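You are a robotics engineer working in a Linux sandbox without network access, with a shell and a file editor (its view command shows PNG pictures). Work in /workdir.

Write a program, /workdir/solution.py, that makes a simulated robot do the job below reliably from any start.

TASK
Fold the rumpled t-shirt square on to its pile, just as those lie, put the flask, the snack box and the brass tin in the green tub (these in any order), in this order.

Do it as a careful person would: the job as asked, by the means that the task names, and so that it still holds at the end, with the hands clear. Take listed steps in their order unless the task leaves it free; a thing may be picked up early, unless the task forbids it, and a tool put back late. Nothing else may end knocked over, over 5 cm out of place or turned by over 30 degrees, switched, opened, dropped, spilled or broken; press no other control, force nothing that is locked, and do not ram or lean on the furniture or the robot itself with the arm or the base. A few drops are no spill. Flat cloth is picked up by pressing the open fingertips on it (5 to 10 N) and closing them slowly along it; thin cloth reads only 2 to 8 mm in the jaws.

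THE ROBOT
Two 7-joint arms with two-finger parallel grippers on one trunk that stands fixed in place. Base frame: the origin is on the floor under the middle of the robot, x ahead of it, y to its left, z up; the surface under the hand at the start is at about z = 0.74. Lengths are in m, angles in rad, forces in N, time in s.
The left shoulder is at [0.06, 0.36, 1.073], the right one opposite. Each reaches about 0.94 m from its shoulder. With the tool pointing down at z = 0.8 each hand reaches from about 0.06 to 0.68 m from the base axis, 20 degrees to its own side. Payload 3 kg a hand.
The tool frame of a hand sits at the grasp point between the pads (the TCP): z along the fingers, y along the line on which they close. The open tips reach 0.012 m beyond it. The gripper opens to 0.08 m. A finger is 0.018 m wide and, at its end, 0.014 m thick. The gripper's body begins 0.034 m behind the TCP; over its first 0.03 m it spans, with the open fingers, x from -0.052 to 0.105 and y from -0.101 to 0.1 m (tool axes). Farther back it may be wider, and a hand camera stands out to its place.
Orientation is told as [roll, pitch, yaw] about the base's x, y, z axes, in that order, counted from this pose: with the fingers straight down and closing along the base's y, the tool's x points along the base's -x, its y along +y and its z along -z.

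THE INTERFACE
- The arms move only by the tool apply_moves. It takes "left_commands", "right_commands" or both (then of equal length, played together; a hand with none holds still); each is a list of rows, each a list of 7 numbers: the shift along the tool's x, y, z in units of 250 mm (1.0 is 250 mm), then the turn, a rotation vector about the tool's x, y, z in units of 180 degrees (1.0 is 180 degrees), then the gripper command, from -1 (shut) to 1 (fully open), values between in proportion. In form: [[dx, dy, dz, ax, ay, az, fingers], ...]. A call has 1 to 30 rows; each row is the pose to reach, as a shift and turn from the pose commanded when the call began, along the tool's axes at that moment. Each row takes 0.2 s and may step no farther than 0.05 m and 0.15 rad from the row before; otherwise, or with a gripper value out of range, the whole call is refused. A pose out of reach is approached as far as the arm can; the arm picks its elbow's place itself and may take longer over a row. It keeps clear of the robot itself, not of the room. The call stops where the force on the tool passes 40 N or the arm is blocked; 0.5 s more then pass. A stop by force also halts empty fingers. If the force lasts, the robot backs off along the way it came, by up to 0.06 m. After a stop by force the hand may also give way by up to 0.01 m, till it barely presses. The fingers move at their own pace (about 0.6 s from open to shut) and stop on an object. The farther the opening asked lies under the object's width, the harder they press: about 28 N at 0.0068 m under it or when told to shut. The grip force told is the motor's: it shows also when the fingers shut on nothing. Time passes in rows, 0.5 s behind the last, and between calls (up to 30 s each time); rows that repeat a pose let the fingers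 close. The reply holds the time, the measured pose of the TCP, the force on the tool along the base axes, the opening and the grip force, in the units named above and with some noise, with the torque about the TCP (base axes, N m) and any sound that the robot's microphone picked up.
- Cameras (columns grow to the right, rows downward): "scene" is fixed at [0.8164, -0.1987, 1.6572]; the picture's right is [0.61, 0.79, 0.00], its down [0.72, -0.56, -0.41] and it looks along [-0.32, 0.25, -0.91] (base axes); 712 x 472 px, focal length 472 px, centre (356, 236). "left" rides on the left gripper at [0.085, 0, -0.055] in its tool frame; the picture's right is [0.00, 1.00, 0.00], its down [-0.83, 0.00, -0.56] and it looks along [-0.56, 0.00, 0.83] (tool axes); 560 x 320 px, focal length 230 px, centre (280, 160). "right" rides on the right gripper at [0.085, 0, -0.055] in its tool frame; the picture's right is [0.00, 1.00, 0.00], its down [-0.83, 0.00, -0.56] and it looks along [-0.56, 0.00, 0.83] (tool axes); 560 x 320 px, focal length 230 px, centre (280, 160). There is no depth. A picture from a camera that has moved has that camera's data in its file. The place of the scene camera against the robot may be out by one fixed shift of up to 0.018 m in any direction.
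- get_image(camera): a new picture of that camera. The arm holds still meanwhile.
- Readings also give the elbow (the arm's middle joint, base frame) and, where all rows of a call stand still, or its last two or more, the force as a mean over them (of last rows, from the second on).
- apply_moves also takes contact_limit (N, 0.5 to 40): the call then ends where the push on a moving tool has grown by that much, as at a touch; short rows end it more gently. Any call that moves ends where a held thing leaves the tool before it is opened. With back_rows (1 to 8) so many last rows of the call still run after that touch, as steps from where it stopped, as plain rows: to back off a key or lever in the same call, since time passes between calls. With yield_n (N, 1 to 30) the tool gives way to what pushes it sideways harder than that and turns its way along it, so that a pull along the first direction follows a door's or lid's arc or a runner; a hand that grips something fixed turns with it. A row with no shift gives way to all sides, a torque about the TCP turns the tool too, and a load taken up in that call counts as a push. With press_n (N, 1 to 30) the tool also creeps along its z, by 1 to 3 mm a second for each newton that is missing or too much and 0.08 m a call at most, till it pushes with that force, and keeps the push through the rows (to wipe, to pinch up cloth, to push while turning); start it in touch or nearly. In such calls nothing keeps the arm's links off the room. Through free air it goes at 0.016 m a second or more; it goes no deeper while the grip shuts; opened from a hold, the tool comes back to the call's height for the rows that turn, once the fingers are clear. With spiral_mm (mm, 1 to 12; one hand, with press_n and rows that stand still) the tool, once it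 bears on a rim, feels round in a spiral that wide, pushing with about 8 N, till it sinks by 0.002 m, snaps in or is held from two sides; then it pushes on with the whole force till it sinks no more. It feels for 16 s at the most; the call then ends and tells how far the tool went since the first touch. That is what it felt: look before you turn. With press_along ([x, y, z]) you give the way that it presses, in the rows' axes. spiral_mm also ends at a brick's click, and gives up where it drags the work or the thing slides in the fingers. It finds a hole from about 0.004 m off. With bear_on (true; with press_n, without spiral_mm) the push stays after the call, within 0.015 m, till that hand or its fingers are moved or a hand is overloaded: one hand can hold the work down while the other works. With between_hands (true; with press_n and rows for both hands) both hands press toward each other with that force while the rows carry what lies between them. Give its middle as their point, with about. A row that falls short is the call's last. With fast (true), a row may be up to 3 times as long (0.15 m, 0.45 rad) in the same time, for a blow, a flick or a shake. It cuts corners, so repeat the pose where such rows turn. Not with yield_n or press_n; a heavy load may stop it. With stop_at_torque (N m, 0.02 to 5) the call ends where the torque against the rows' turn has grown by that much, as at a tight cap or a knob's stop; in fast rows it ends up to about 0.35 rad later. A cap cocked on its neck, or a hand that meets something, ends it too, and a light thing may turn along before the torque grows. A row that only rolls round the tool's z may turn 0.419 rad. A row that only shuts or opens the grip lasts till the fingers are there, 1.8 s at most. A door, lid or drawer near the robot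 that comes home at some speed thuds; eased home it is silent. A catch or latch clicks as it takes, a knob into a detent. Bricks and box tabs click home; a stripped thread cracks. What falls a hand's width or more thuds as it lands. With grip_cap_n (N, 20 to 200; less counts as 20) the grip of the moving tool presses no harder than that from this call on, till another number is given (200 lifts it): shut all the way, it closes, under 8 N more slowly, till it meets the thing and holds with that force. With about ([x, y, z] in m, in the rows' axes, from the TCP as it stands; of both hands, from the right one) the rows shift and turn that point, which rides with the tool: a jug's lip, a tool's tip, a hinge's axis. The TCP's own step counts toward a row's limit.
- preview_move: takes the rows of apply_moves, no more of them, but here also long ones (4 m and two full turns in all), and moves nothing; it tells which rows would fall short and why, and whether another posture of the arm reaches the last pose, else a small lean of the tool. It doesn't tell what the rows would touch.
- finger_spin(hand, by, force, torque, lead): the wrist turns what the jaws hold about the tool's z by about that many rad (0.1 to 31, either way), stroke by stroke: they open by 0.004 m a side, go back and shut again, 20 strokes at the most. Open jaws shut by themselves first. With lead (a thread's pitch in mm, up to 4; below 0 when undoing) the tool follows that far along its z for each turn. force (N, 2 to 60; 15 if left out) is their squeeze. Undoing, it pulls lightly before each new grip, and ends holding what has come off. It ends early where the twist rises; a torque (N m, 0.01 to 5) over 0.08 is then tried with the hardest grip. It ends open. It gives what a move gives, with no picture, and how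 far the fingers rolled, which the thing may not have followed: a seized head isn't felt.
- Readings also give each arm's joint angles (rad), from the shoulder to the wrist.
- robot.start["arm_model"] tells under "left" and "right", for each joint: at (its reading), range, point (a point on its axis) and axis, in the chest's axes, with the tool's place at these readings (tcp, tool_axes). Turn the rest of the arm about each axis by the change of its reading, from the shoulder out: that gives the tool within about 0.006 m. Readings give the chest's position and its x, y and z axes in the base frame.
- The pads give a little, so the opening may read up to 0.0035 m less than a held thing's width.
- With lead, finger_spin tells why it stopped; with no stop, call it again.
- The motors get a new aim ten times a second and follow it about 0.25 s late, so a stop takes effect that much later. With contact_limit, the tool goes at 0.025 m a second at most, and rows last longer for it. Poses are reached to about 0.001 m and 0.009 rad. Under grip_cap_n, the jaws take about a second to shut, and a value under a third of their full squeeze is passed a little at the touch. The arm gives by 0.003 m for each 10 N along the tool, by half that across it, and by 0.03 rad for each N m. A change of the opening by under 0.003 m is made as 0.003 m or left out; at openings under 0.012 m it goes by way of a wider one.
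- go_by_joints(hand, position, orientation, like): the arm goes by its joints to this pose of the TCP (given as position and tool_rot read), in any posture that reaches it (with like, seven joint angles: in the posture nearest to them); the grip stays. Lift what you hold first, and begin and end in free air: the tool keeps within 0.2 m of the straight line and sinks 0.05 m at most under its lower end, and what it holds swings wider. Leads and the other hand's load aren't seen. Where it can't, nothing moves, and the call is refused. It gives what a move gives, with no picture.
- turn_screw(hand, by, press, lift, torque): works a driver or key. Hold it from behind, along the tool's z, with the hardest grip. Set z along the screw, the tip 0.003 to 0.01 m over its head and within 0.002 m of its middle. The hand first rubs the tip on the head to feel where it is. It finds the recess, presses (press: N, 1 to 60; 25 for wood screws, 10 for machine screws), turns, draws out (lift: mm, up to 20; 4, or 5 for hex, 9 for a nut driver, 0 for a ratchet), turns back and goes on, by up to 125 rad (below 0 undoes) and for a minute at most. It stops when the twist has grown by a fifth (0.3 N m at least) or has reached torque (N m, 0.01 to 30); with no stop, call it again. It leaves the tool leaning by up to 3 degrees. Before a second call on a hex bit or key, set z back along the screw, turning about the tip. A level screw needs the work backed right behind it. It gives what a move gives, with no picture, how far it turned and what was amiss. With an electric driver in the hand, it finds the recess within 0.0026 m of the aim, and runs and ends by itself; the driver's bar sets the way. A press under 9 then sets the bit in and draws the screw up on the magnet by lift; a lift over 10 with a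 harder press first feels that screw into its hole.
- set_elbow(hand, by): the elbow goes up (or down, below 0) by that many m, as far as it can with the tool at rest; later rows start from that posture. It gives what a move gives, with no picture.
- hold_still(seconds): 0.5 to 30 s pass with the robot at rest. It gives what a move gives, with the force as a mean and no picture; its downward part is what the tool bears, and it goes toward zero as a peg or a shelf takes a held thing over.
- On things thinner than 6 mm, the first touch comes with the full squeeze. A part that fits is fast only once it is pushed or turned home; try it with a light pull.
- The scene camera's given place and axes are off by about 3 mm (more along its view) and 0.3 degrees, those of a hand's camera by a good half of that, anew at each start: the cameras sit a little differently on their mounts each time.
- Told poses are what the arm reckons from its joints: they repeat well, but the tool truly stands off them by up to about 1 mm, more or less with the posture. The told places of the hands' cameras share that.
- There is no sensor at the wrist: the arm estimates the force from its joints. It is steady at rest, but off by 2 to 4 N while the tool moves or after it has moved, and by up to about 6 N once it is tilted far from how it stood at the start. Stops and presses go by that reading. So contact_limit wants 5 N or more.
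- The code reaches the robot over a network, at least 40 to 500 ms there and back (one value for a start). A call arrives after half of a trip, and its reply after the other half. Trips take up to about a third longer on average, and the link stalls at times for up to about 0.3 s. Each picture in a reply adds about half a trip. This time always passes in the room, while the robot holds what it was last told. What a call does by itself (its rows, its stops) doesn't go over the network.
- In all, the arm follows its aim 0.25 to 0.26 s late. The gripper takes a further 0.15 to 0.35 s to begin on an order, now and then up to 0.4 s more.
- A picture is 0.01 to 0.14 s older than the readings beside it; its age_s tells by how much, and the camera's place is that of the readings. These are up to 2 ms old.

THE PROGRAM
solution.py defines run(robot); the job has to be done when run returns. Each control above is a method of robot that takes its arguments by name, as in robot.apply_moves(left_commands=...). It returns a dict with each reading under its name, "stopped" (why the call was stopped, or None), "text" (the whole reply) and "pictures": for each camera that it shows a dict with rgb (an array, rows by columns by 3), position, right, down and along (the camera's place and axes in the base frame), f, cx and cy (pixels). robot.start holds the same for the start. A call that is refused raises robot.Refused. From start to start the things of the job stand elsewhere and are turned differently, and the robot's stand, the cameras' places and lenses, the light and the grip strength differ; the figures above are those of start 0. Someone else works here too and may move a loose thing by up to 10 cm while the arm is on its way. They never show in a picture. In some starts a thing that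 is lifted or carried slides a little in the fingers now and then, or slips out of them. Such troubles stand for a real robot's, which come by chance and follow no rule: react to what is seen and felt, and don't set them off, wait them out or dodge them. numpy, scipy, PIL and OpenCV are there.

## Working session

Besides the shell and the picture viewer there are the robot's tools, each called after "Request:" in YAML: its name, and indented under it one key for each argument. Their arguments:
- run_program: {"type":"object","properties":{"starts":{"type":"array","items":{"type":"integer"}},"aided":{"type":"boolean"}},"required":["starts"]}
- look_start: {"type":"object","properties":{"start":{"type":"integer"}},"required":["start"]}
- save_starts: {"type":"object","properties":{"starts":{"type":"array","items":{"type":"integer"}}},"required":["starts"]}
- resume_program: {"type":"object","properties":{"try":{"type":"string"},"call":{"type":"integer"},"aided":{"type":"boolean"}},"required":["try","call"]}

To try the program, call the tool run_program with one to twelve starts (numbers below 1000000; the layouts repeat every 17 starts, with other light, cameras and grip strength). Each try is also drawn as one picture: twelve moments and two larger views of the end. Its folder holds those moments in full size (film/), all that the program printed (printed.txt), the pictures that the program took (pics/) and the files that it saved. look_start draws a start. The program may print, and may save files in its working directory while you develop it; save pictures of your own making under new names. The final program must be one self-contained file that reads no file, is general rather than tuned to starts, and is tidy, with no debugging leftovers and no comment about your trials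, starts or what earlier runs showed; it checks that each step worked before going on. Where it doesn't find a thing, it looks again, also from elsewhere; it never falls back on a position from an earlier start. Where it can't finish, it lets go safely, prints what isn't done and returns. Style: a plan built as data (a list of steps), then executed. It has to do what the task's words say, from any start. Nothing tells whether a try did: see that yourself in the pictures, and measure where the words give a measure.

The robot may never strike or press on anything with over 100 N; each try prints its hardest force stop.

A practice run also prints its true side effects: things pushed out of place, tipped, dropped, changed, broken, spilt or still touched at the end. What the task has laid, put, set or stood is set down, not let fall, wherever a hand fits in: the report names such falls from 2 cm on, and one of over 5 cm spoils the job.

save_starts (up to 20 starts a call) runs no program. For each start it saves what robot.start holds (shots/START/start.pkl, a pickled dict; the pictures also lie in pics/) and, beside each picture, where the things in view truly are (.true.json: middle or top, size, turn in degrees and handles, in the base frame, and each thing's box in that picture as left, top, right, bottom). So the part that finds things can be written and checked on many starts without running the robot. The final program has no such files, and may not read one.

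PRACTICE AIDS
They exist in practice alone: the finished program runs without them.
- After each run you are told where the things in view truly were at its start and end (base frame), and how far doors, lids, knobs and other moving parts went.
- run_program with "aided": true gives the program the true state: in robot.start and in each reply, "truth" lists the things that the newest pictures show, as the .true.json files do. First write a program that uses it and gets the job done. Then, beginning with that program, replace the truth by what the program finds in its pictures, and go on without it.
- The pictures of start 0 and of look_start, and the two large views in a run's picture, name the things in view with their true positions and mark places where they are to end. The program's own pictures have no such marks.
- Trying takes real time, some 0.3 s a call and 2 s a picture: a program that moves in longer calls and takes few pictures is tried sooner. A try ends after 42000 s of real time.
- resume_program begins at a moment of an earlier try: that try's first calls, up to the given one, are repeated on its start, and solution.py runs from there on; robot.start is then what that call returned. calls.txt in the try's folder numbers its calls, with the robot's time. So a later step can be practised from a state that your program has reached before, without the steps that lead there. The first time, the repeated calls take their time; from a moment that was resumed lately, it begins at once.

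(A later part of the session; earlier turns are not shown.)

```bash
cd /workdir; cat > dev/ortho.py <<'E'
import pickle,json,numpy as np,cv2
def ortho(p,x0,x1,y0,y1,res,z=0.74):
    xs=np.arange(x1,x0,-res); ys=np.arange(y1,y0,-res)
    X,Y=np.meshgrid(xs,ys,indexing='ij')
    P=np.stack([X,Y,np.full_like(X,z)],-1)-np.array(p['position'])
    d=P@np.array(p['along']); u=p['cx']+p['f']*(P@np.array(p['right']))/d; v=p['cy']+p['f']*(P@np.array(p['down']))/d
    u[d<0]=-10
    return cv2.remap(p['rgb'],(u-.5).astype('f4'),(v-.5).astype('f4'),cv2.INTER_LINEAR)
if __name__=='__main__':
    ims=[]
    for s in range(17):
        d=pickle.load(open(f'shots/{s}/start.pkl','rb'))['pictures']
        o=[ortho(d[c],0.15,1.3,-1.2,0.7,0.004) for c in('scene','right','left')]
        im=o[0].copy()
        for k in o[1:]:
            blue=(k[...,2].astype(int)>k[...,0].astype(int)+15)|(k[...,0].astype(int)>k[...,2].astype(int)+40)
            bad=~((im[...,2].astype(int)>im[...,0].astype(int)+15)|(np.ptp(im,axis=2)>35))
            im[blue&bad]=k[blue&bad]
        for x in np.arange(.2,1.3,.2): cv2.line(im,(0,int((1.3-x)/.004)),(8,int((1.3-x)/.004)),(255,0,0))
        for sy in (.36,-.36): cv2.circle(im,(int((.7-sy)/.004),int((1.3-.06)/.004)),int(.75/.004),(255,255,255))
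        cv2.putText(im,str(s),(10,30),0,1,(255,0,0),2)
        ims.append(im)
    ims.append(ims[0]*0)
    cv2.imwrite('view/o1.jpg',np.vstack([np.hstack(ims[i:i+3]) for i in(0,3,6)])[:,:,::-1])
    cv2.imwrite('view/o2.jpg',np.vstack([np.hstack(ims[i:i+3]) for i in(9,12,15)])[:,:,::-1])
E
python3 dev/ortho.py; python3 -c "import mujoco,cv2,scipy,numpy; print(mujoco.__version__,cv2.__version__,scipy.__version__,numpy.__version__)"
```

```text
3.10.0 4.12.0 1.16.1 2.3.5
```

View /workdir/view/o1.jpg

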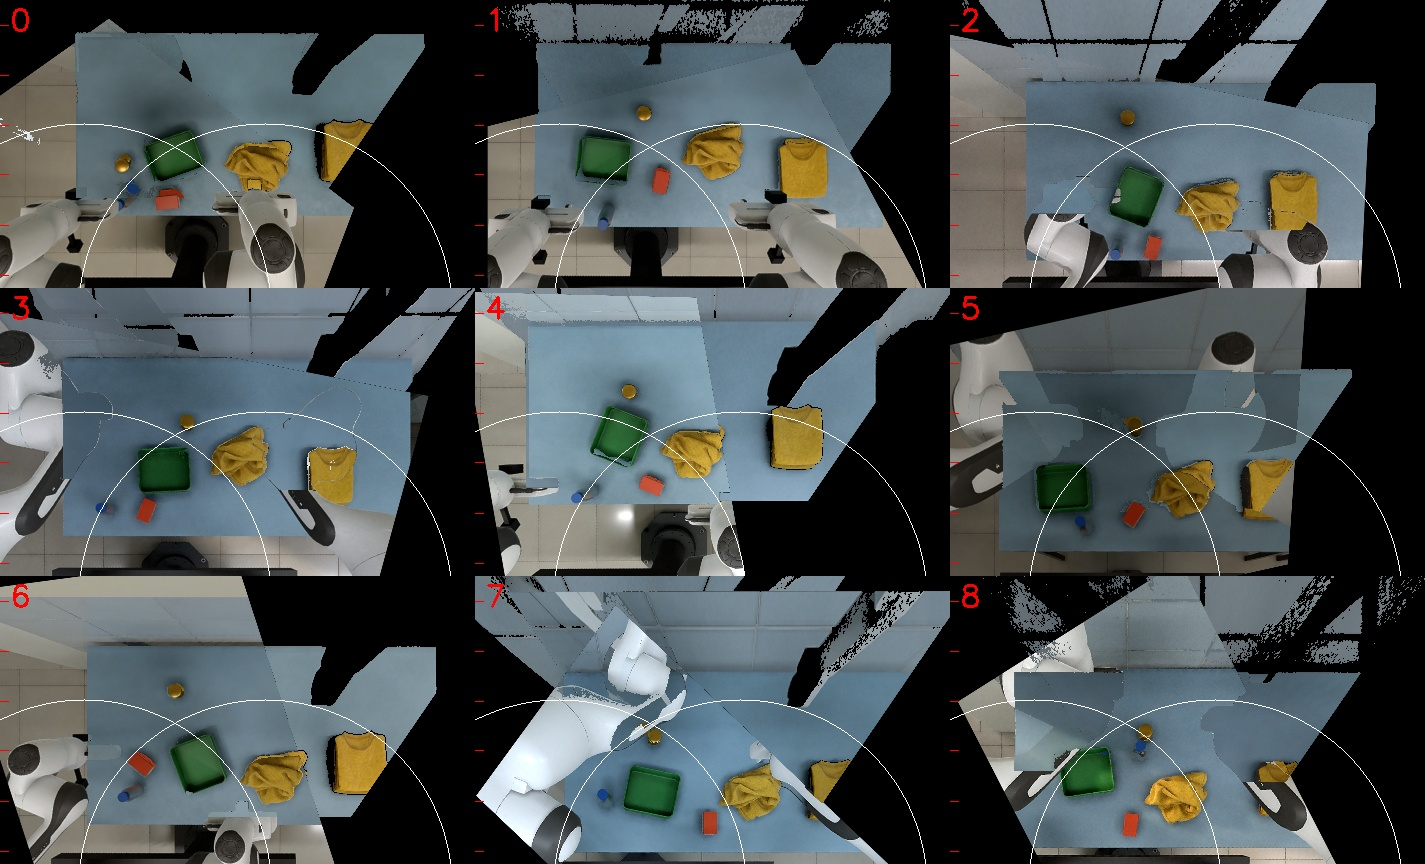

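View /workdir/view/o2.jpg

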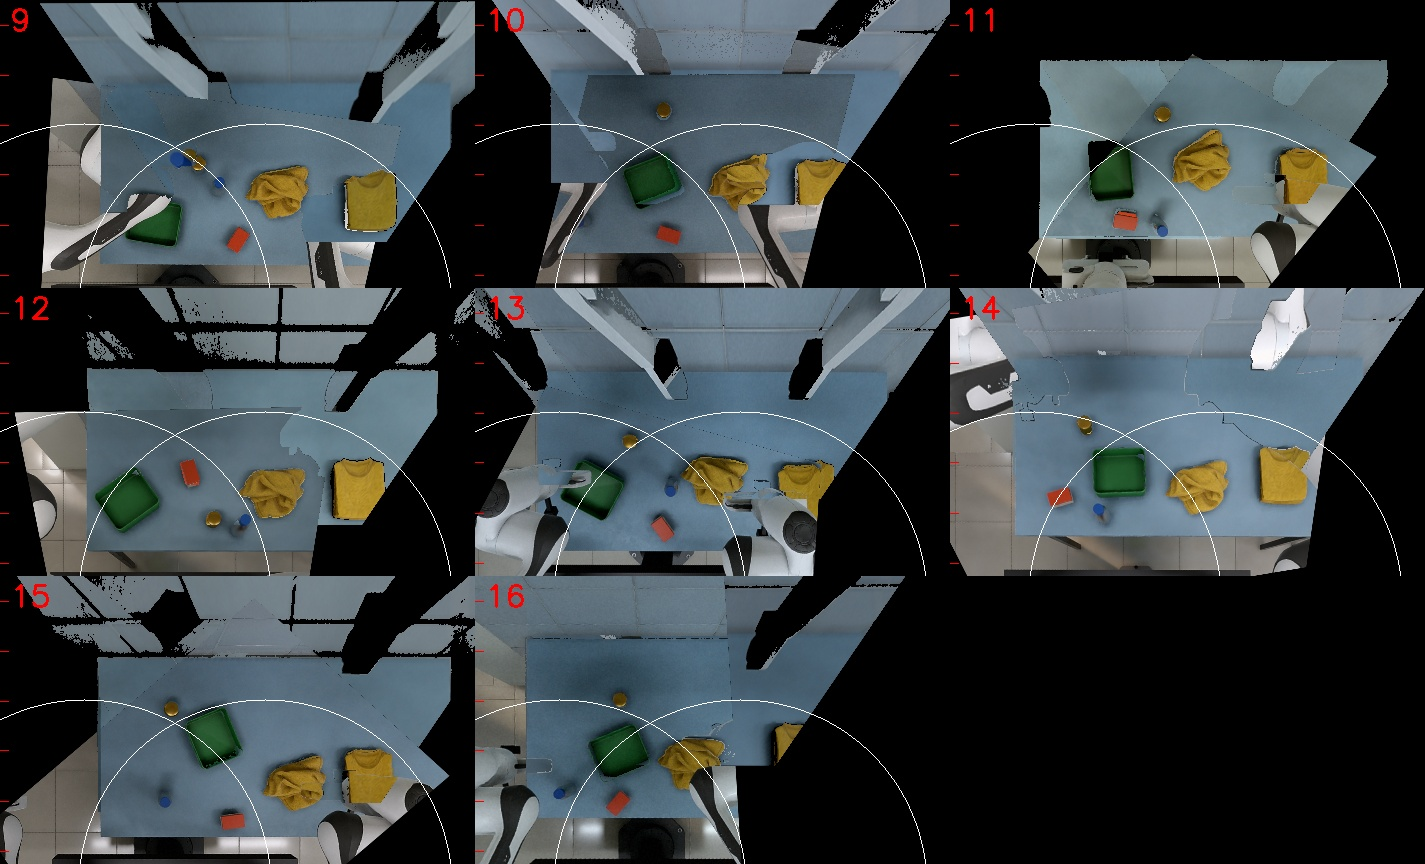

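```bash
cd /workdir
cat > dev/xlib.py <<'E'
import time, pickle, json
import numpy as np, cv2
from scipy.spatial.transform import Rotation as Rot, Slerp
R0=np.diag([-1.,1.,-1.])
def rpy(r,p,y): return Rot.from_euler('xyz',[r,p,y]).as_matrix()@R0
def frame(z,x):
    z=np.array(z,float); z/=np.linalg.norm(z); x=np.array(x,float); x=x-z*(x@z); x/=np.linalg.norm(x)
    return np.stack([x,np.cross(z,x),z],1)
def down(yaw=0.,lean=0.,toward=0.):
    """fingers down, yaw about z, then leaned so that fingers point toward azimuth 'toward'"""
    ax=np.array([np.sin(toward),-np.cos(toward),0.])
    return Rot.from_rotvec(ax*lean).as_matrix()@rpy(0,0,yaw)
def camdown(yaw=0.): return down(yaw,-0.597,yaw)
class X:
    def __init__(s,robot):
        s.r=robot; s.last=robot.start; s.cmd={}; s.g={}; s.n=0
        for h in('left','right'):
            s.cmd[h]=s.pose(h); w=s.last[h+'_width']; s.g[h]=-1. if w<0.015 else w/.04-1
        s.t0=time.time()
    def pose(s,h): return np.array(s.last[h+'_position']),rpy(*s.last[h+'_tool_rot'])
    def say(s,tag):
        l=s.last
        print(f"[{tag}] t={l['time']:.1f} real={time.time()-s.t0:.0f} stop={l['stopped']}",*[f"| {h[0]} p={l[h+'_position']} F={l[h+'_wrist_force']} w={l[h+'_width']} g={l[h+'_finger_force']}" for h in('left','right')])
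        for t in l.get('truth') or []:
            if t['name']=='yellow t-shirt': print('    ',{k:v for k,v in t.items() if k not in('name','box','corners')}); break
    def play(s,paths,tag='',**kw):
        n=max(len(v) for v in paths.values())
        paths={h:list(v)+[v[-1]]*(n-len(v)) for h,v in paths.items()}
        for i in range(0,n,30):
            args={}
            for h,v in paths.items():
                p0,Q0=s.cmd[h]
                args[h+'_commands']=[[*map(float,Q0.T@(p-p0)/.25),*map(float,Rot.from_matrix(Q0.T@Q).as_rotvec()/np.pi),float(g)] for p,Q,g in v[i:i+30]]
            s.last=s.r.apply_moves(**args,**kw)
            for h,v in paths.items():
                p,Q,g=v[i:i+30][-1]; s.g[h]=g
                pm,Qm=s.pose(h)
                off=np.linalg.norm(pm-p)>.006 or Rot.from_matrix(Qm.T@Q).magnitude()>.04
                if off and not s.last['stopped'] and 'press_n' not in kw: print('  SHORT',h,np.round(pm-p,3),s.last['text'][:300].split('time:')[0])
                s.cmd[h]=(pm,Qm) if (s.last['stopped'] or off or 'press_n' in kw) else (p,Q)
            if s.last['stopped']: break
        s.say(tag); return s.last
    def go(s,tag='',step=.045,turn=.14,**kw):
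        """left=[(p,R,g),..] waypoints, synchronous"""
        w={h:kw.pop(h) for h in('left','right') if h in kw}
        w={h:(v if isinstance(v,list) else [v]) for h,v in w.items()}
        cur={h:(*s.cmd[h],s.g[h]) for h in w}; paths={h:[] for h in w}
        for k in range(max(len(v) for v in w.values())):
            tg={}; n=1
            for h,v in w.items():
                p,Q,g=(tuple(v[min(k,len(v)-1)])+(None,None))[:3]
                p=cur[h][0] if p is None else np.array(p,float); Q=cur[h][1] if Q is None else Q; g=cur[h][2] if g is None else g
                tg[h]=(p,Q,g)
                n=max(n,int(np.ceil(np.linalg.norm(p-cur[h][0])/step)),int(np.ceil(Rot.from_matrix(cur[h][1].T@Q).magnitude()/turn)))
            for h in w:
                rv=Rot.from_matrix(cur[h][1].T@tg[h][1]).as_rotvec()
                for i in range(1,n+1):
                    a=i/n; paths[h].append((cur[h][0]*(1-a)+a*tg[h][0],cur[h][1]@Rot.from_rotvec(rv*a).as_matrix(),tg[h][2]))
            cur=tg
        return s.play(paths,tag,**kw)
    def grip(s,gs,tag='grip',**kw):
        return s.play({h:[(*s.cmd[h],g) for g in v] for h,v in gs.items()},tag,**kw)
    def pic(s,cam,tag=''):
        s.last=s.r.get_image(camera=cam); s.say('pic '+cam+' '+tag); return s.last['pictures'][cam]
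    def shirt(s):
        for t in s.last['truth']:
            if t['name']=='yellow t-shirt': return t
E
cat > dev/mk.sh <<'E'
#!/bin/bash
cat /workdir/dev/xlib.py - > /workdir/solution.py
E
chmod +x dev/mk.sh; dev/mk.sh <<'E'
def run(robot):
    x=X(robot); t=x.shirt(); print(robot.start['truth'])
    c=np.array(t['centre'])
    r=x.go('look',right=(c+[-.1,0,.17],camdown(0)))
    print(r['text']); print(r.keys(), r['pictures'].keys())
    x.pic('right')
    x.go('look2',right=([.54,-.605,.95],camdown(0)))
    x.pic('right')
    p=np.array(t['own_corners'][3]); 
    x.go('over',right=([p[0],p[1],.85],down(0),0.))
    x.pic('right')
    x.go('down',right=([p[0],p[1],.745],None),contact_limit=8)
    x.grip({'right':[0,0,0]},press_n=7)
    x.grip({'right':list(np.linspace(0,-1,8))},press_n=7)
    x.pic('right')
    x.go('lift',right=([p[0],p[1],.95],None))
    x.pic('scene')
    x.go('lift',right=([.6,-.25,1.4],down(0,1.2,0)))
    x.go('lookl',left=([.45,.2,1.05],frame([.3,-1,0.5],[0,0,1])))
    x.pic('scene');x.pic('left')
E
```

```text
(no output)
```

Request:
run_program:
  starts: [1]
  aided: true

```text
start 1: the program crashed; ended at 2 s after 2 calls; force stops 0; side effects: none; picture: runs/002_start1/film.png
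truly, at the start (base frame, m): yellow t-shirt middle [0.707, -0.273, 0.766], its own corners (two of the hem, then the upper outer ends) [[0.725, -0.279, 0.741], [0.688, -0.223, 0.741], [0.665, -0.188, 0.745], [0.776, -0.343, 0.741]], the middle of its top edge [0.701, -0.158, 0.741], 24% lying open; flask middle [0.471, 0.152, 0.807], turned -46.0 degrees; school basket top [0.67, 0.167, 0.745], turned 174.0 degrees; snack box middle [0.59, -0.054, 0.758], turned 79.0 degrees; brass tin middle [0.853, 0.014, 0.762], turned -51.0 degrees; green tub middle [0.67, 0.167, 0.765], turned 174.0 degrees; folded yellow t-shirt middle [0.641, -0.605, 0.771], turned -89.0 degrees
truly, at the end (base frame, m): yellow t-shirt middle [0.707, -0.273, 0.766], its own corners (two of the hem, then the upper outer ends) [[0.725, -0.279, 0.741], [0.688, -0.223, 0.741], [0.665, -0.188, 0.745], [0.776, -0.343, 0.741]], the middle of its top edge [0.701, -0.158, 0.741], 24% lying open; flask middle [0.471, 0.152, 0.807], turned -46.0 degrees; school basket top [0.67, 0.167, 0.745], turned 174.0 degrees; snack box middle [0.59, -0.054, 0.758], turned 79.0 degrees; brass tin middle [0.853, 0.014, 0.762], turned -51.0 degrees; green tub middle [0.67, 0.167, 0.765], turned 174.0 degrees; folded yellow t-shirt middle [0.641, -0.605, 0.771], turned -89.0 degrees; folded yellow t-shirt middle [0.64, -0.614, 0.75], turned -91.0 degrees
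1], 'yaw': -89.0, 'tilt': 0, 'foot_top_z': [0.761, 0.782]}]
[look] t=1.6 real=2 stop=None | l p=[0.5941, 0.2637, 1.0413] F=[-1.2, 2.9, 1.2] w=0.08 g=0.1 | r p=[0.6069, -0.2724, 0.9363] F=[0.2, -0.2, 0.9] w=0.08 g=0.0
     {'centre': [0.707, -0.273, 0.766], 'top_z': 0.813, 'own_corners': [[0.725, -0.279, 0.741], [0.688, -0.223, 0.741], [0.665, -0.188, 0.745], [0.776, -0.343, 0.741]], 'lies_open': 0.24, 'neck': [0.701, -0.158, 0.741]}
time: 1.6
left_position: [0.5941, 0.2637, 1.0413]
left_tool_rot: [0.0, -0.002, 0.0]
left_wrist_force: [-1.2, 2.9, 1.2]
left_ft_torque: [-0.48, -0.12, -0.05]
left_width: 0.08
left_finger_force: 0.1
left_joint angles: [0.12, 0.016, 0.058, 2.129, -0.002, 0.995, 0.18]
left_elbow: [0.146, 0.345, 1.3879]
right_position: [0.6069, -0.2724, 0.9363]
right_tool_rot: [0.0, 0.597, 0.0]
right_wrist_force: [0.2, -0.2, 0.9]
right_ft_torque: [-0.15, -0.24, -0.11]
right_width: 0.08
right_finger_force: 0.0
right_joint angles: [0.086, 0.534, 0.056, 1.63, 0.051, 1.569, 0.126]
right_elbow: [0.291, -0.336, 1.3029]
right joints allow a turn about the tool's z of: [2.094, -4.363]
chest position: [-0.0004, 0.0002, 1.0732]
chest axes: [[1.0, 0.0, 0.0002], [0.0, 1.0, -0.0001], [-0.0002, 0.0001, 1.0]]
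dict_keys(['stopped', 'text', 'time', 'left_position', 'left_tool_rot', 'left_wrist_force', 'left_ft_torque', 'left_width', 'left_finger_force', 'left_joint angles', 'left_elbow', 'right_position', 'right_tool_rot', 'right_wrist_force', 'right_ft_torque', 'right_width', 'right_finger_force', 'right_joint angles', 'right_elbow', "right joints allow a turn about the tool's z of", 'chest position', 'chest axes', 'truth', 'pictures']) dict_keys([])
Traceback (most recent call last):
  File "solution.py", line 73, in run
    x.pic('right')
    ~~~~~^^^^^^^^^
  File "solution.py", line 64, in pic
    s.last=s.r.get_image(camera=cam); s.say('pic '+cam+' '+tag); return s.last['pictures'][cam]
                                      ~~~~~^^^^^^^^^^^^^^^^^^^^
  File "solution.py", line 23, in say
    print(f"[{tag}] t={l['time']:.1f} real={time.time()-s.t0:.0f} stop={l['stopped']}",*[f"| {h[0]} p={l[h+'_position']} F={l[h+'_wrist_force']} w={l[h+'_width']} g={l[h+'_finger_force']}" for h in('left','right')])
                       ~^^^^^^^^
KeyError: 'time'
```

```bash
cd /workdir; python3 - <<'E'
import re
for f in('dev/xlib.py','solution.py'):
    s=open(f).read()
    s=s.replace("s.last=s.r.get_image(camera=cam); s.say('pic '+cam+' '+tag); return s.last['pictures'][cam]","r=s.r.get_image(camera=cam); s.last={**s.last,**r}; s.say('pic '+cam+' '+tag); return r['pictures'][cam]")
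    s=s.replace("    print(r['text']); print(r.keys(), r['pictures'].keys())\n","").replace("; print(robot.start['truth'])","")
    open(f,'w').write(s)
E
```

```text
(no output)
```

Request:
run_program:
  starts: [1]
  aided: true

```text
start 1: the program ran to its end; ended at 30 s after 16 calls; force stops 0; side effects: school tee is still touched; picture: runs/003_start1/film.png
truly, at the start (base frame, m): yellow t-shirt middle [0.707, -0.273, 0.766], its own corners (two of the hem, then the upper outer ends) [[0.725, -0.279, 0.741], [0.688, -0.223, 0.741], [0.665, -0.188, 0.745], [0.776, -0.343, 0.741]], the middle of its top edge [0.701, -0.158, 0.741], 24% lying open; flask middle [0.471, 0.152, 0.807], turned -46.0 degrees; school basket top [0.67, 0.167, 0.745], turned 174.0 degrees; snack box middle [0.59, -0.054, 0.758], turned 79.0 degrees; brass tin middle [0.853, 0.014, 0.762], turned -51.0 degrees; green tub middle [0.67, 0.167, 0.765], turned 174.0 degrees; folded yellow t-shirt middle [0.641, -0.605, 0.771], turned -89.0 degrees
truly, at the end (base frame, m): yellow t-shirt middle [0.619, -0.242, 1.18], its own corners (two of the hem, then the upper outer ends) [[0.612, -0.319, 1.124], [0.584, -0.229, 0.962], [0.619, -0.22, 0.974], [0.618, -0.249, 1.396]], the middle of its top edge [0.659, -0.199, 1.193], 13% lying open; flask middle [0.471, 0.152, 0.807], turned -46.0 degrees; school basket top [0.67, 0.167, 0.745], turned 174.0 degrees; snack box middle [0.59, -0.054, 0.758], turned 79.0 degrees; brass tin middle [0.853, 0.014, 0.762], turned -51.0 degrees; green tub middle [0.67, 0.167, 0.765], turned 174.0 degrees
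09, -0.276, 0.763], 'top_z': 0.807, 'own_corners': [[0.725, -0.279, 0.741], [0.688, -0.223, 0.741], [0.666, -0.188, 0.746], [0.783, -0.343, 0.741]], 'lies_open': 0.24, 'neck': [0.709, -0.166, 0.742]}
[lift] t=22.4 real=221 stop=None | l p=[0.5946, 0.2639, 1.0409] F=[-2.3, -1.0, -2.0] w=0.08 g=0.0 | r p=[0.775, -0.3426, 0.9459] F=[0.6, 1.0, -1.7] w=0.0073 g=8.5
     {'centre': [0.719, -0.289, 0.803], 'top_z': 0.952, 'own_corners': [[0.738, -0.288, 0.741], [0.695, -0.233, 0.741], [0.673, -0.199, 0.748], [0.781, -0.342, 0.929]], 'lies_open': 0.2, 'neck': [0.764, -0.229, 0.753]}
[pic scene ] t=22.4 real=225 stop=None | l p=[0.5946, 0.2639, 1.0409] F=[-2.3, -1.0, -2.0] w=0.08 g=0.0 | r p=[0.775, -0.3426, 0.9459] F=[0.6, 1.0, -1.7] w=0.0073 g=8.5
     {'centre': [0.719, -0.289, 0.803], 'top_z': 0.953, 'own_corners': [[0.738, -0.288, 0.741], [0.695, -0.233, 0.741], [0.673, -0.199, 0.748], [0.781, -0.342, 0.93]], 'lies_open': 0.2, 'neck': [0.764, -0.229, 0.753]}
[lift] t=25.4 real=272 stop=None | l p=[0.5945, 0.2637, 1.0409] F=[-1.2, 0.2, -0.8] w=0.08 g=0.2 | r p=[0.6005, -0.2496, 1.3967] F=[1.5, 1.5, -1.9] w=0.0073 g=8.2
     {'centre': [0.611, -0.235, 1.18], 'top_z': 1.424, 'own_corners': [[0.604, -0.308, 1.121], [0.568, -0.218, 0.965], [0.605, -0.209, 0.976], [0.618, -0.25, 1.396]], 'lies_open': 0.13, 'neck': [0.648, -0.19, 1.194]}
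[lookl] t=29.7 real=336 stop=None | l p=[0.45, 0.2001, 1.0499] F=[-3.3, -0.7, 0.9] w=0.08 g=0.0 | r p=[0.6006, -0.2491, 1.3965] F=[1.6, 3.0, -2.3] w=0.0073 g=8.6
     {'centre': [0.618, -0.241, 1.18], 'top_z': 1.424, 'own_corners': [[0.612, -0.317, 1.124], [0.582, -0.228, 0.963], [0.617, -0.219, 0.974], [0.618, -0.249, 1.396]], 'lies_open': 0.13, 'neck': [0.658, -0.198, 1.193]}
[pic scene ] t=29.7 real=340 stop=None | l p=[0.45, 0.2001, 1.0499] F=[-3.3, -0.7, 0.9] w=0.08 g=0.0 | r p=[0.6006, -0.2491, 1.3965] F=[1.6, 3.0, -2.3] w=0.0073 g=8.6
     {'centre': [0.618, -0.241, 1.18], 'top_z': 1.424, 'own_corners': [[0.612, -0.318, 1.124], [0.582, -0.228, 0.962], [0.618, -0.219, 0.974], [0.618, -0.249, 1.396]], 'lies_open': 0.13, 'neck': [0.658, -0.198, 1.193]}
[pic left ] t=29.7 real=344 stop=None | l p=[0.45, 0.2001, 1.0499] F=[-3.3, -0.7, 0.9] w=0.08 g=0.0 | r p=[0.6006, -0.2491, 1.3965] F=[1.6, 3.0, -2.3] w=0.0073 g=8.6
     {'centre': [0.619, -0.242, 1.18], 'top_z': 1.424, 'own_corners': [[0.612, -0.318, 1.124], [0.584, -0.228, 0.962], [0.619, -0.22, 0.974], [0.618, -0.249, 1.396]], 'lies_open': 0.13, 'neck': [0.659, -0.199, 1.193]}
```

```bash
cd /workdir; ls -R runs/003_start1 | head -60; cut -c1-230 runs/003_start1/printed.txt | grep '^\['; cat runs/003_start1/calls.txt | cut -c1-200
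```

```text
runs/003_start1:
calls.txt
film
film.png
pics
printed.txt
solution.py

runs/003_start1/film:
00_0s.png
01_7s.png
02_7s.png
03_12s.png
04_20s.png
05_20s.png
06_22s.png
07_22s.png
08_30s.png
09_30s.png
10_30s.png
11_30s.png

runs/003_start1/pics:
000_left.json
000_left.png
000_right.json
000_right.png
000_scene.json
000_scene.png
002_right.json
002_right.png
004_right.json
004_right.png
007_right.json
007_right.png
013_right.json
013_right.png
015_scene.json
015_scene.png
019_scene.json
019_scene.png
020_left.json
020_left.png
[look] t=1.7 real=2 stop=None | l p=[0.5946, 0.2639, 1.0411] F=[-1.5, 2.6, 0.3] w=0.08 g=0.1 | r p=[0.607, -0.2726, 0.9358] F=[0.2, -0.3, 0.8] w=0.08 g=0.0
[pic right ] t=1.7 real=3 stop=None | l p=[0.5946, 0.2639, 1.0411] F=[-1.5, 2.6, 0.3] w=0.08 g=0.1 | r p=[0.607, -0.2726, 0.9358] F=[0.2, -0.3, 0.8] w=0.08 g=0.0
[look2] t=4.2 real=7 stop=None | l p=[0.5945, 0.2638, 1.041] F=[-0.8, 2.9, -0.8] w=0.08 g=0.1 | r p=[0.5404, -0.605, 0.9505] F=[0.7, 1.4, 1.6] w=0.08 g=0.0
[pic right ] t=4.2 real=7 stop=None | l p=[0.5945, 0.2638, 1.041] F=[-0.8, 2.9, -0.8] w=0.08 g=0.1 | r p=[0.5404, -0.605, 0.9505] F=[0.7, 1.4, 1.6] w=0.08 g=0.0
[over] t=6.9 real=11 stop=None | l p=[0.5943, 0.2636, 1.0411] F=[-1.0, 2.6, -0.7] w=0.08 g=0.0 | r p=[0.7767, -0.3432, 0.851] F=[0.1, 1.1, -0.6] w=0.04 g=0.1
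[pic right ] t=6.9 real=12 stop=None | l p=[0.5943, 0.2636, 1.0411] F=[-1.0, 2.6, -0.7] w=0.08 g=0.0 | r p=[0.7767, -0.3432, 0.851] F=[0.1, 1.1, -0.6] w=0.04 g=0.1
[down] t=12.0 real=43 stop=stopped in row 3 (right hand): the force on the tool changed by as much as was asked; the commanded pose now lies on the row's line, as far along as the tool got | l p=[0.5943, 0.2641, 1.0411] F=[0.2, 1.
[grip] t=13.2 real=62 stop=None | l p=[0.5942, 0.2641, 1.0411] F=[0.2, 1.7, -1.4] w=0.08 g=0.0 | r p=[0.777, -0.3428, 0.7566] F=[-0.4, 1.1, 7.1] w=0.04 g=0.1
[grip] t=20.5 real=190 stop=None | l p=[0.5942, 0.2641, 1.0411] F=[0.1, 1.7, -1.5] w=0.08 g=0.0 | r p=[0.7773, -0.3429, 0.7567] F=[-1.6, 1.4, 7.1] w=0.0077 g=9.4
[pic right ] t=20.5 real=194 stop=None | l p=[0.5942, 0.2641, 1.0411] F=[0.1, 1.7, -1.5] w=0.08 g=0.0 | r p=[0.7773, -0.3429, 0.7567] F=[-1.6, 1.4, 7.1] w=0.0077 g=9.4
[lift] t=22.4 real=221 stop=None | l p=[0.5946, 0.2639, 1.0409] F=[-2.3, -1.0, -2.0] w=0.08 g=0.0 | r p=[0.775, -0.3426, 0.9459] F=[0.6, 1.0, -1.7] w=0.0073 g=8.5
[pic scene ] t=22.4 real=225 stop=None | l p=[0.5946, 0.2639, 1.0409] F=[-2.3, -1.0, -2.0] w=0.08 g=0.0 | r p=[0.775, -0.3426, 0.9459] F=[0.6, 1.0, -1.7] w=0.0073 g=8.5
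[lift] t=25.4 real=272 stop=None | l p=[0.5945, 0.2637, 1.0409] F=[-1.2, 0.2, -0.8] w=0.08 g=0.2 | r p=[0.6005, -0.2496, 1.3967] F=[1.5, 1.5, -1.9] w=0.0073 g=8.2
[lookl] t=29.7 real=336 stop=None | l p=[0.45, 0.2001, 1.0499] F=[-3.3, -0.7, 0.9] w=0.08 g=0.0 | r p=[0.6006, -0.2491, 1.3965] F=[1.6, 3.0, -2.3] w=0.0073 g=8.6
[pic scene ] t=29.7 real=340 stop=None | l p=[0.45, 0.2001, 1.0499] F=[-3.3, -0.7, 0.9] w=0.08 g=0.0 | r p=[0.6006, -0.2491, 1.3965] F=[1.6, 3.0, -2.3] w=0.0073 g=8.6
[pic left ] t=29.7 real=344 stop=None | l p=[0.45, 0.2001, 1.0499] F=[-3.3, -0.7, 0.9] w=0.08 g=0.0 | r p=[0.6006, -0.2491, 1.3965] F=[1.6, 3.0, -2.3] w=0.0073 g=8.6
1 1.7 s apply_moves
2 1.8 s get_image
3 4.2 s apply_moves
4 4.4 s get_image
5 6.9 s apply_moves
6 7.0 s get_image
7 12.0 s apply_moves
8 13.2 s apply_moves
9 20.5 s apply_moves
10 20.6 s get_image
11 22.4 s apply_moves
12 22.5 s get_image
13 25.4 s apply_moves
14 29.7 s apply_moves
15 29.8 s get_image
16 30.0 s get_image
```

View /workdir/runs/003_start1/film.png

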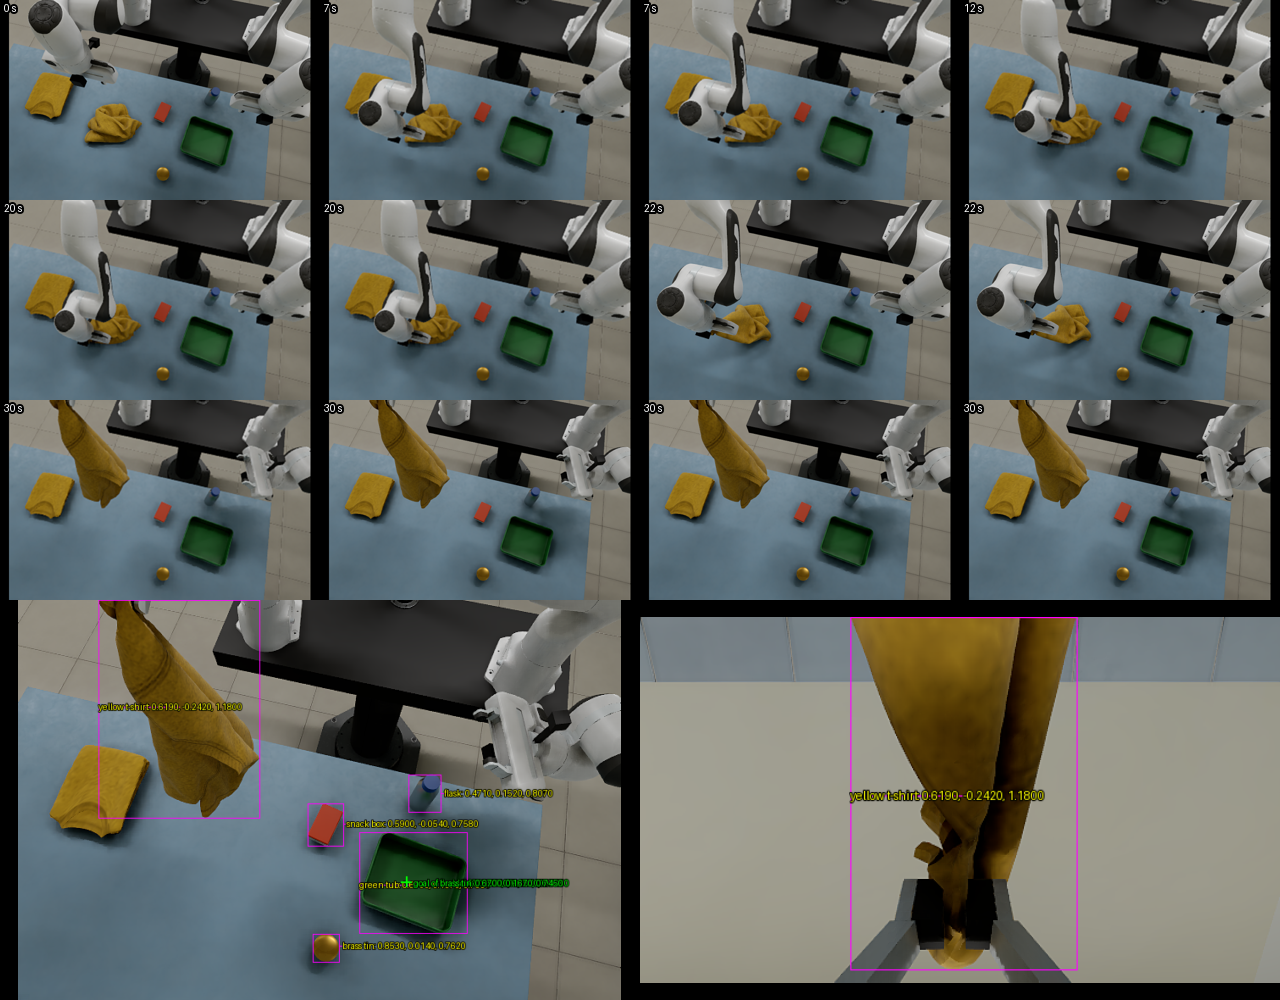

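```bash
cd /workdir
cat > dev/cat.py <<'E'
import sys,cv2,numpy as np
# cat.py out scale cols files...
out,sc,cols=sys.argv[1],float(sys.argv[2]),int(sys.argv[3])
ims=[cv2.imread(f) for f in sys.argv[4:]]
ims=[cv2.resize(i,None,fx=sc,fy=sc,interpolation=cv2.INTER_CUBIC if sc>1 else cv2.INTER_AREA) for i in ims]
H=max(i.shape[0] for i in ims);W=max(i.shape[1] for i in ims)
rows=(len(ims)+cols-1)//cols
o=np.zeros((rows*H,cols*W,3),np.uint8)
for k,i in enumerate(ims):
    o[k//cols*H:k//cols*H+i.shape[0],k%cols*W:k%cols*W+i.shape[1]]=i
    cv2.putText(o,sys.argv[4+k].split('/')[-1][:-4],(k%cols*W+4,k//cols*H+14),0,.45,(0,0,255),1)
cv2.imwrite(out,o)
E
P=runs/003_start1/pics; python3 dev/cat.py view/a.jpg 1.4 2 $P/002_right.png $P/004_right.png $P/007_right.png $P/013_right.png $P/020_left.png
```

```text
(no output)
```

View /workdir/view/a.jpg

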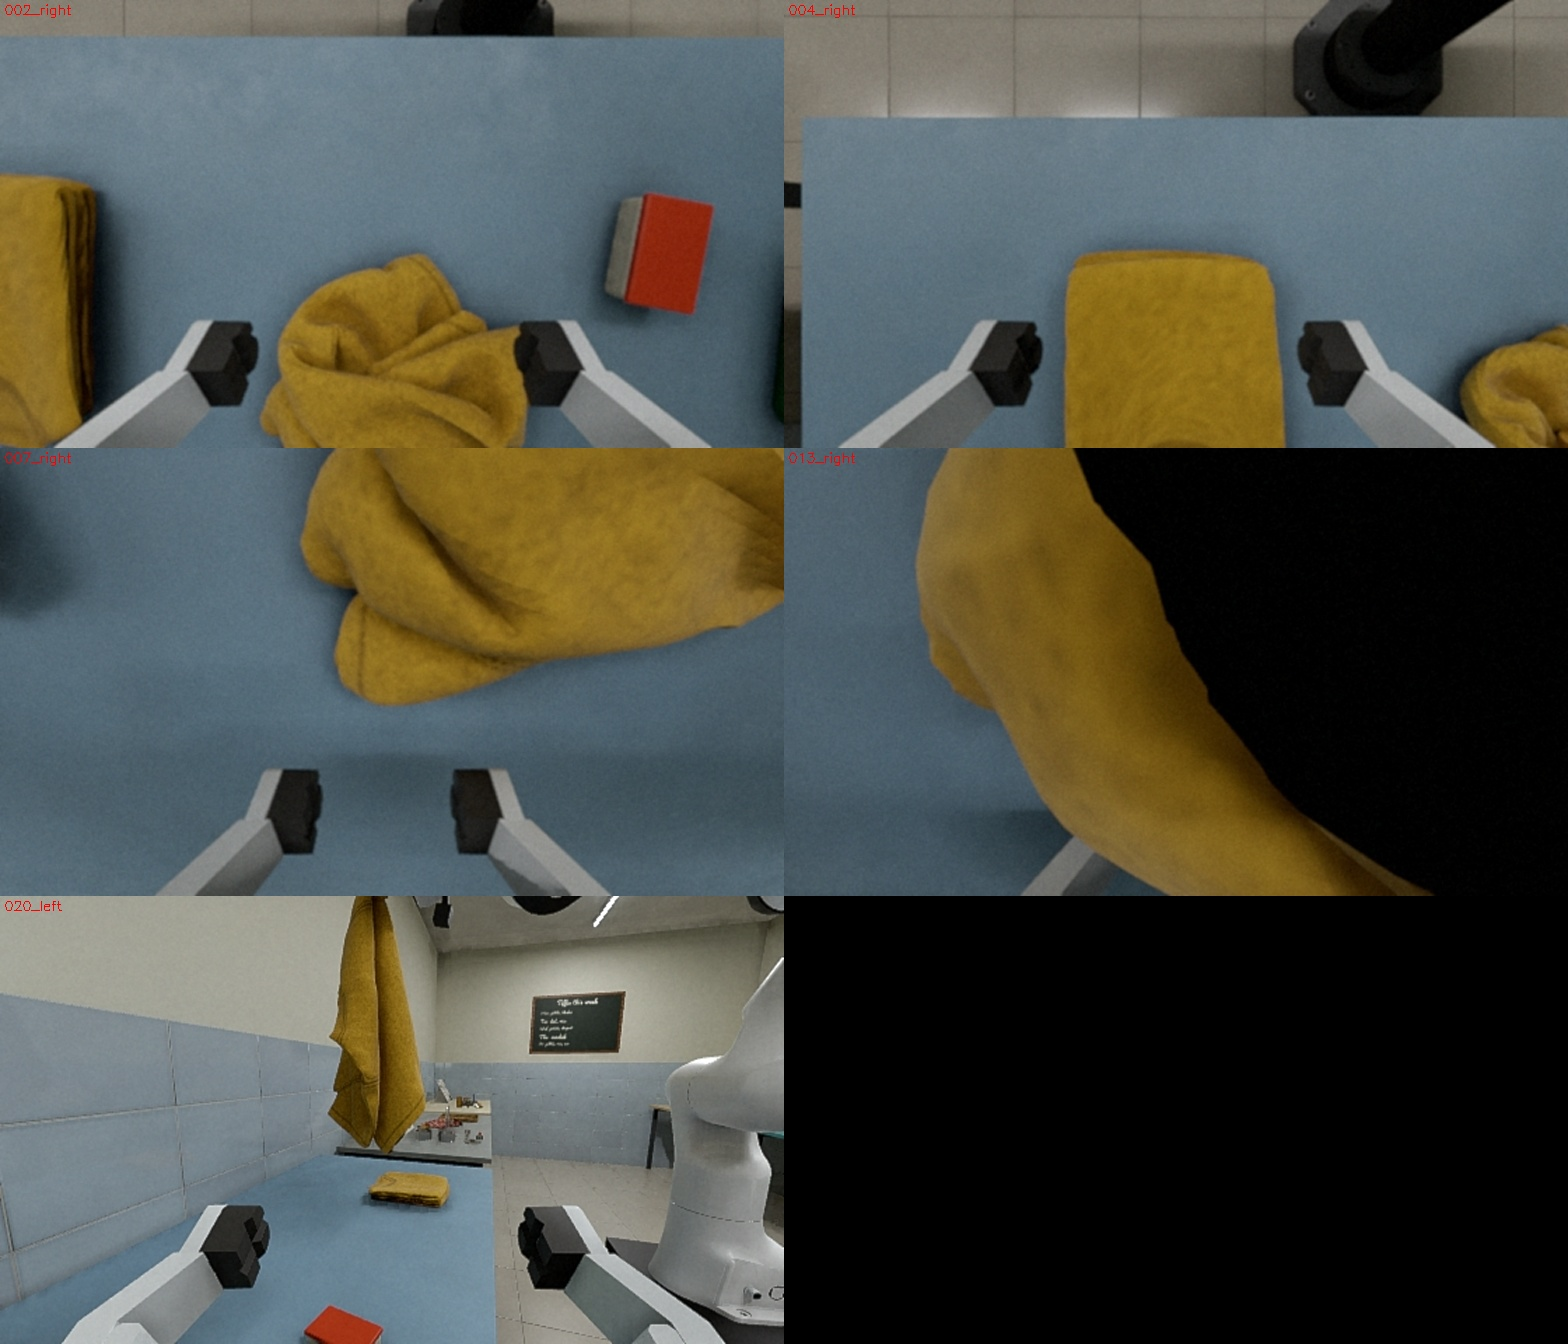

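```bash
cd /workdir; ls runs
```

```text
002_start1
003_start1
```

```bash
cd /workdir; dev/mk.sh <<'E'
def run(robot):
    x=X(robot); T={t['name']:t for t in robot.start['truth']}
    print('WALL',time.time())
    tub=T['green tub']; c=np.array(tub['centre']); a=np.radians(tub['yaw'])
    if c[1]<.2:
        best=None
        for k in range(4):
            b=a+k*np.pi/2; n=np.array([np.cos(b),np.sin(b),0]); half=tub['size'][k%2]/2
            if best is None or n@[-.7,.7,0]>best[0]: best=(n@[-.7,.7,0],n,half,b)
        _,n,half,b=best
        yaw=(b-np.pi/2+np.pi/2)%np.pi-np.pi/2
        p=c+n*(half-.002); p[2]=.768
        x.go('over',left=([p[0],p[1],.95],down(yaw),0.))
        x.go('down',left=(p,None))
        x.grip({'left':[-1]})
        x.go('lift',left=(p+[0,0,.17],None))
        x.pic('scene'); print([t for t in x.last['truth'] if 'tub' in t['name']])
        x.go('back',left=(p+[0,0,.0],None))
        x.grip({'left':[0]})
        x.go('lift',left=(p+[0,0,.2],None))
        print('WALL',time.time())
        return
    b=T['snack box']; p=np.array(b['centre']); yaw=(np.radians(b['yaw'])+np.pi)%np.pi-np.pi/2
    p[2]=.76
    x.go('box',left=[([p[0],p[1],.95],down(yaw)),(p,None)])
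    x.grip({'left':[.1]})
    q=np.array([.72,.2,.761])
    x.go('box',left=[([p[0],p[1],.95],None),([q[0],q[1],.95],down(0)),(q,None)])
    x.grip({'left':[1]})
    p=np.array(x.shirt()['own_corners'][3]); c=np.array(x.shirt()['centre'])
    out=np.arctan2(*(p-c)[1::-1]); yaw=out+np.pi/2
    print(out,yaw)
    L=([.5,.15,1.05],frame([.1,-1,0.3],[0,0,1]))
    x.go('over',left=[([q[0],q[1],1.0],None),L],right=[([p[0],p[1],.9],down(yaw),0.),([p[0],p[1],.79],None)])
    x.go('down',right=([p[0],p[1],.755],None),step=.02)
    x.grip({'right':[-1]})
    x.go('lift',right=[([p[0],p[1],.95],None),([.5,-.2,1.35],down(0,.5,np.pi/2))])
    x.grip({'right':[-1]*5})
    x.pic('left');x.pic('scene')
    print('WALL',time.time())
E
```

```text
(no output)
```

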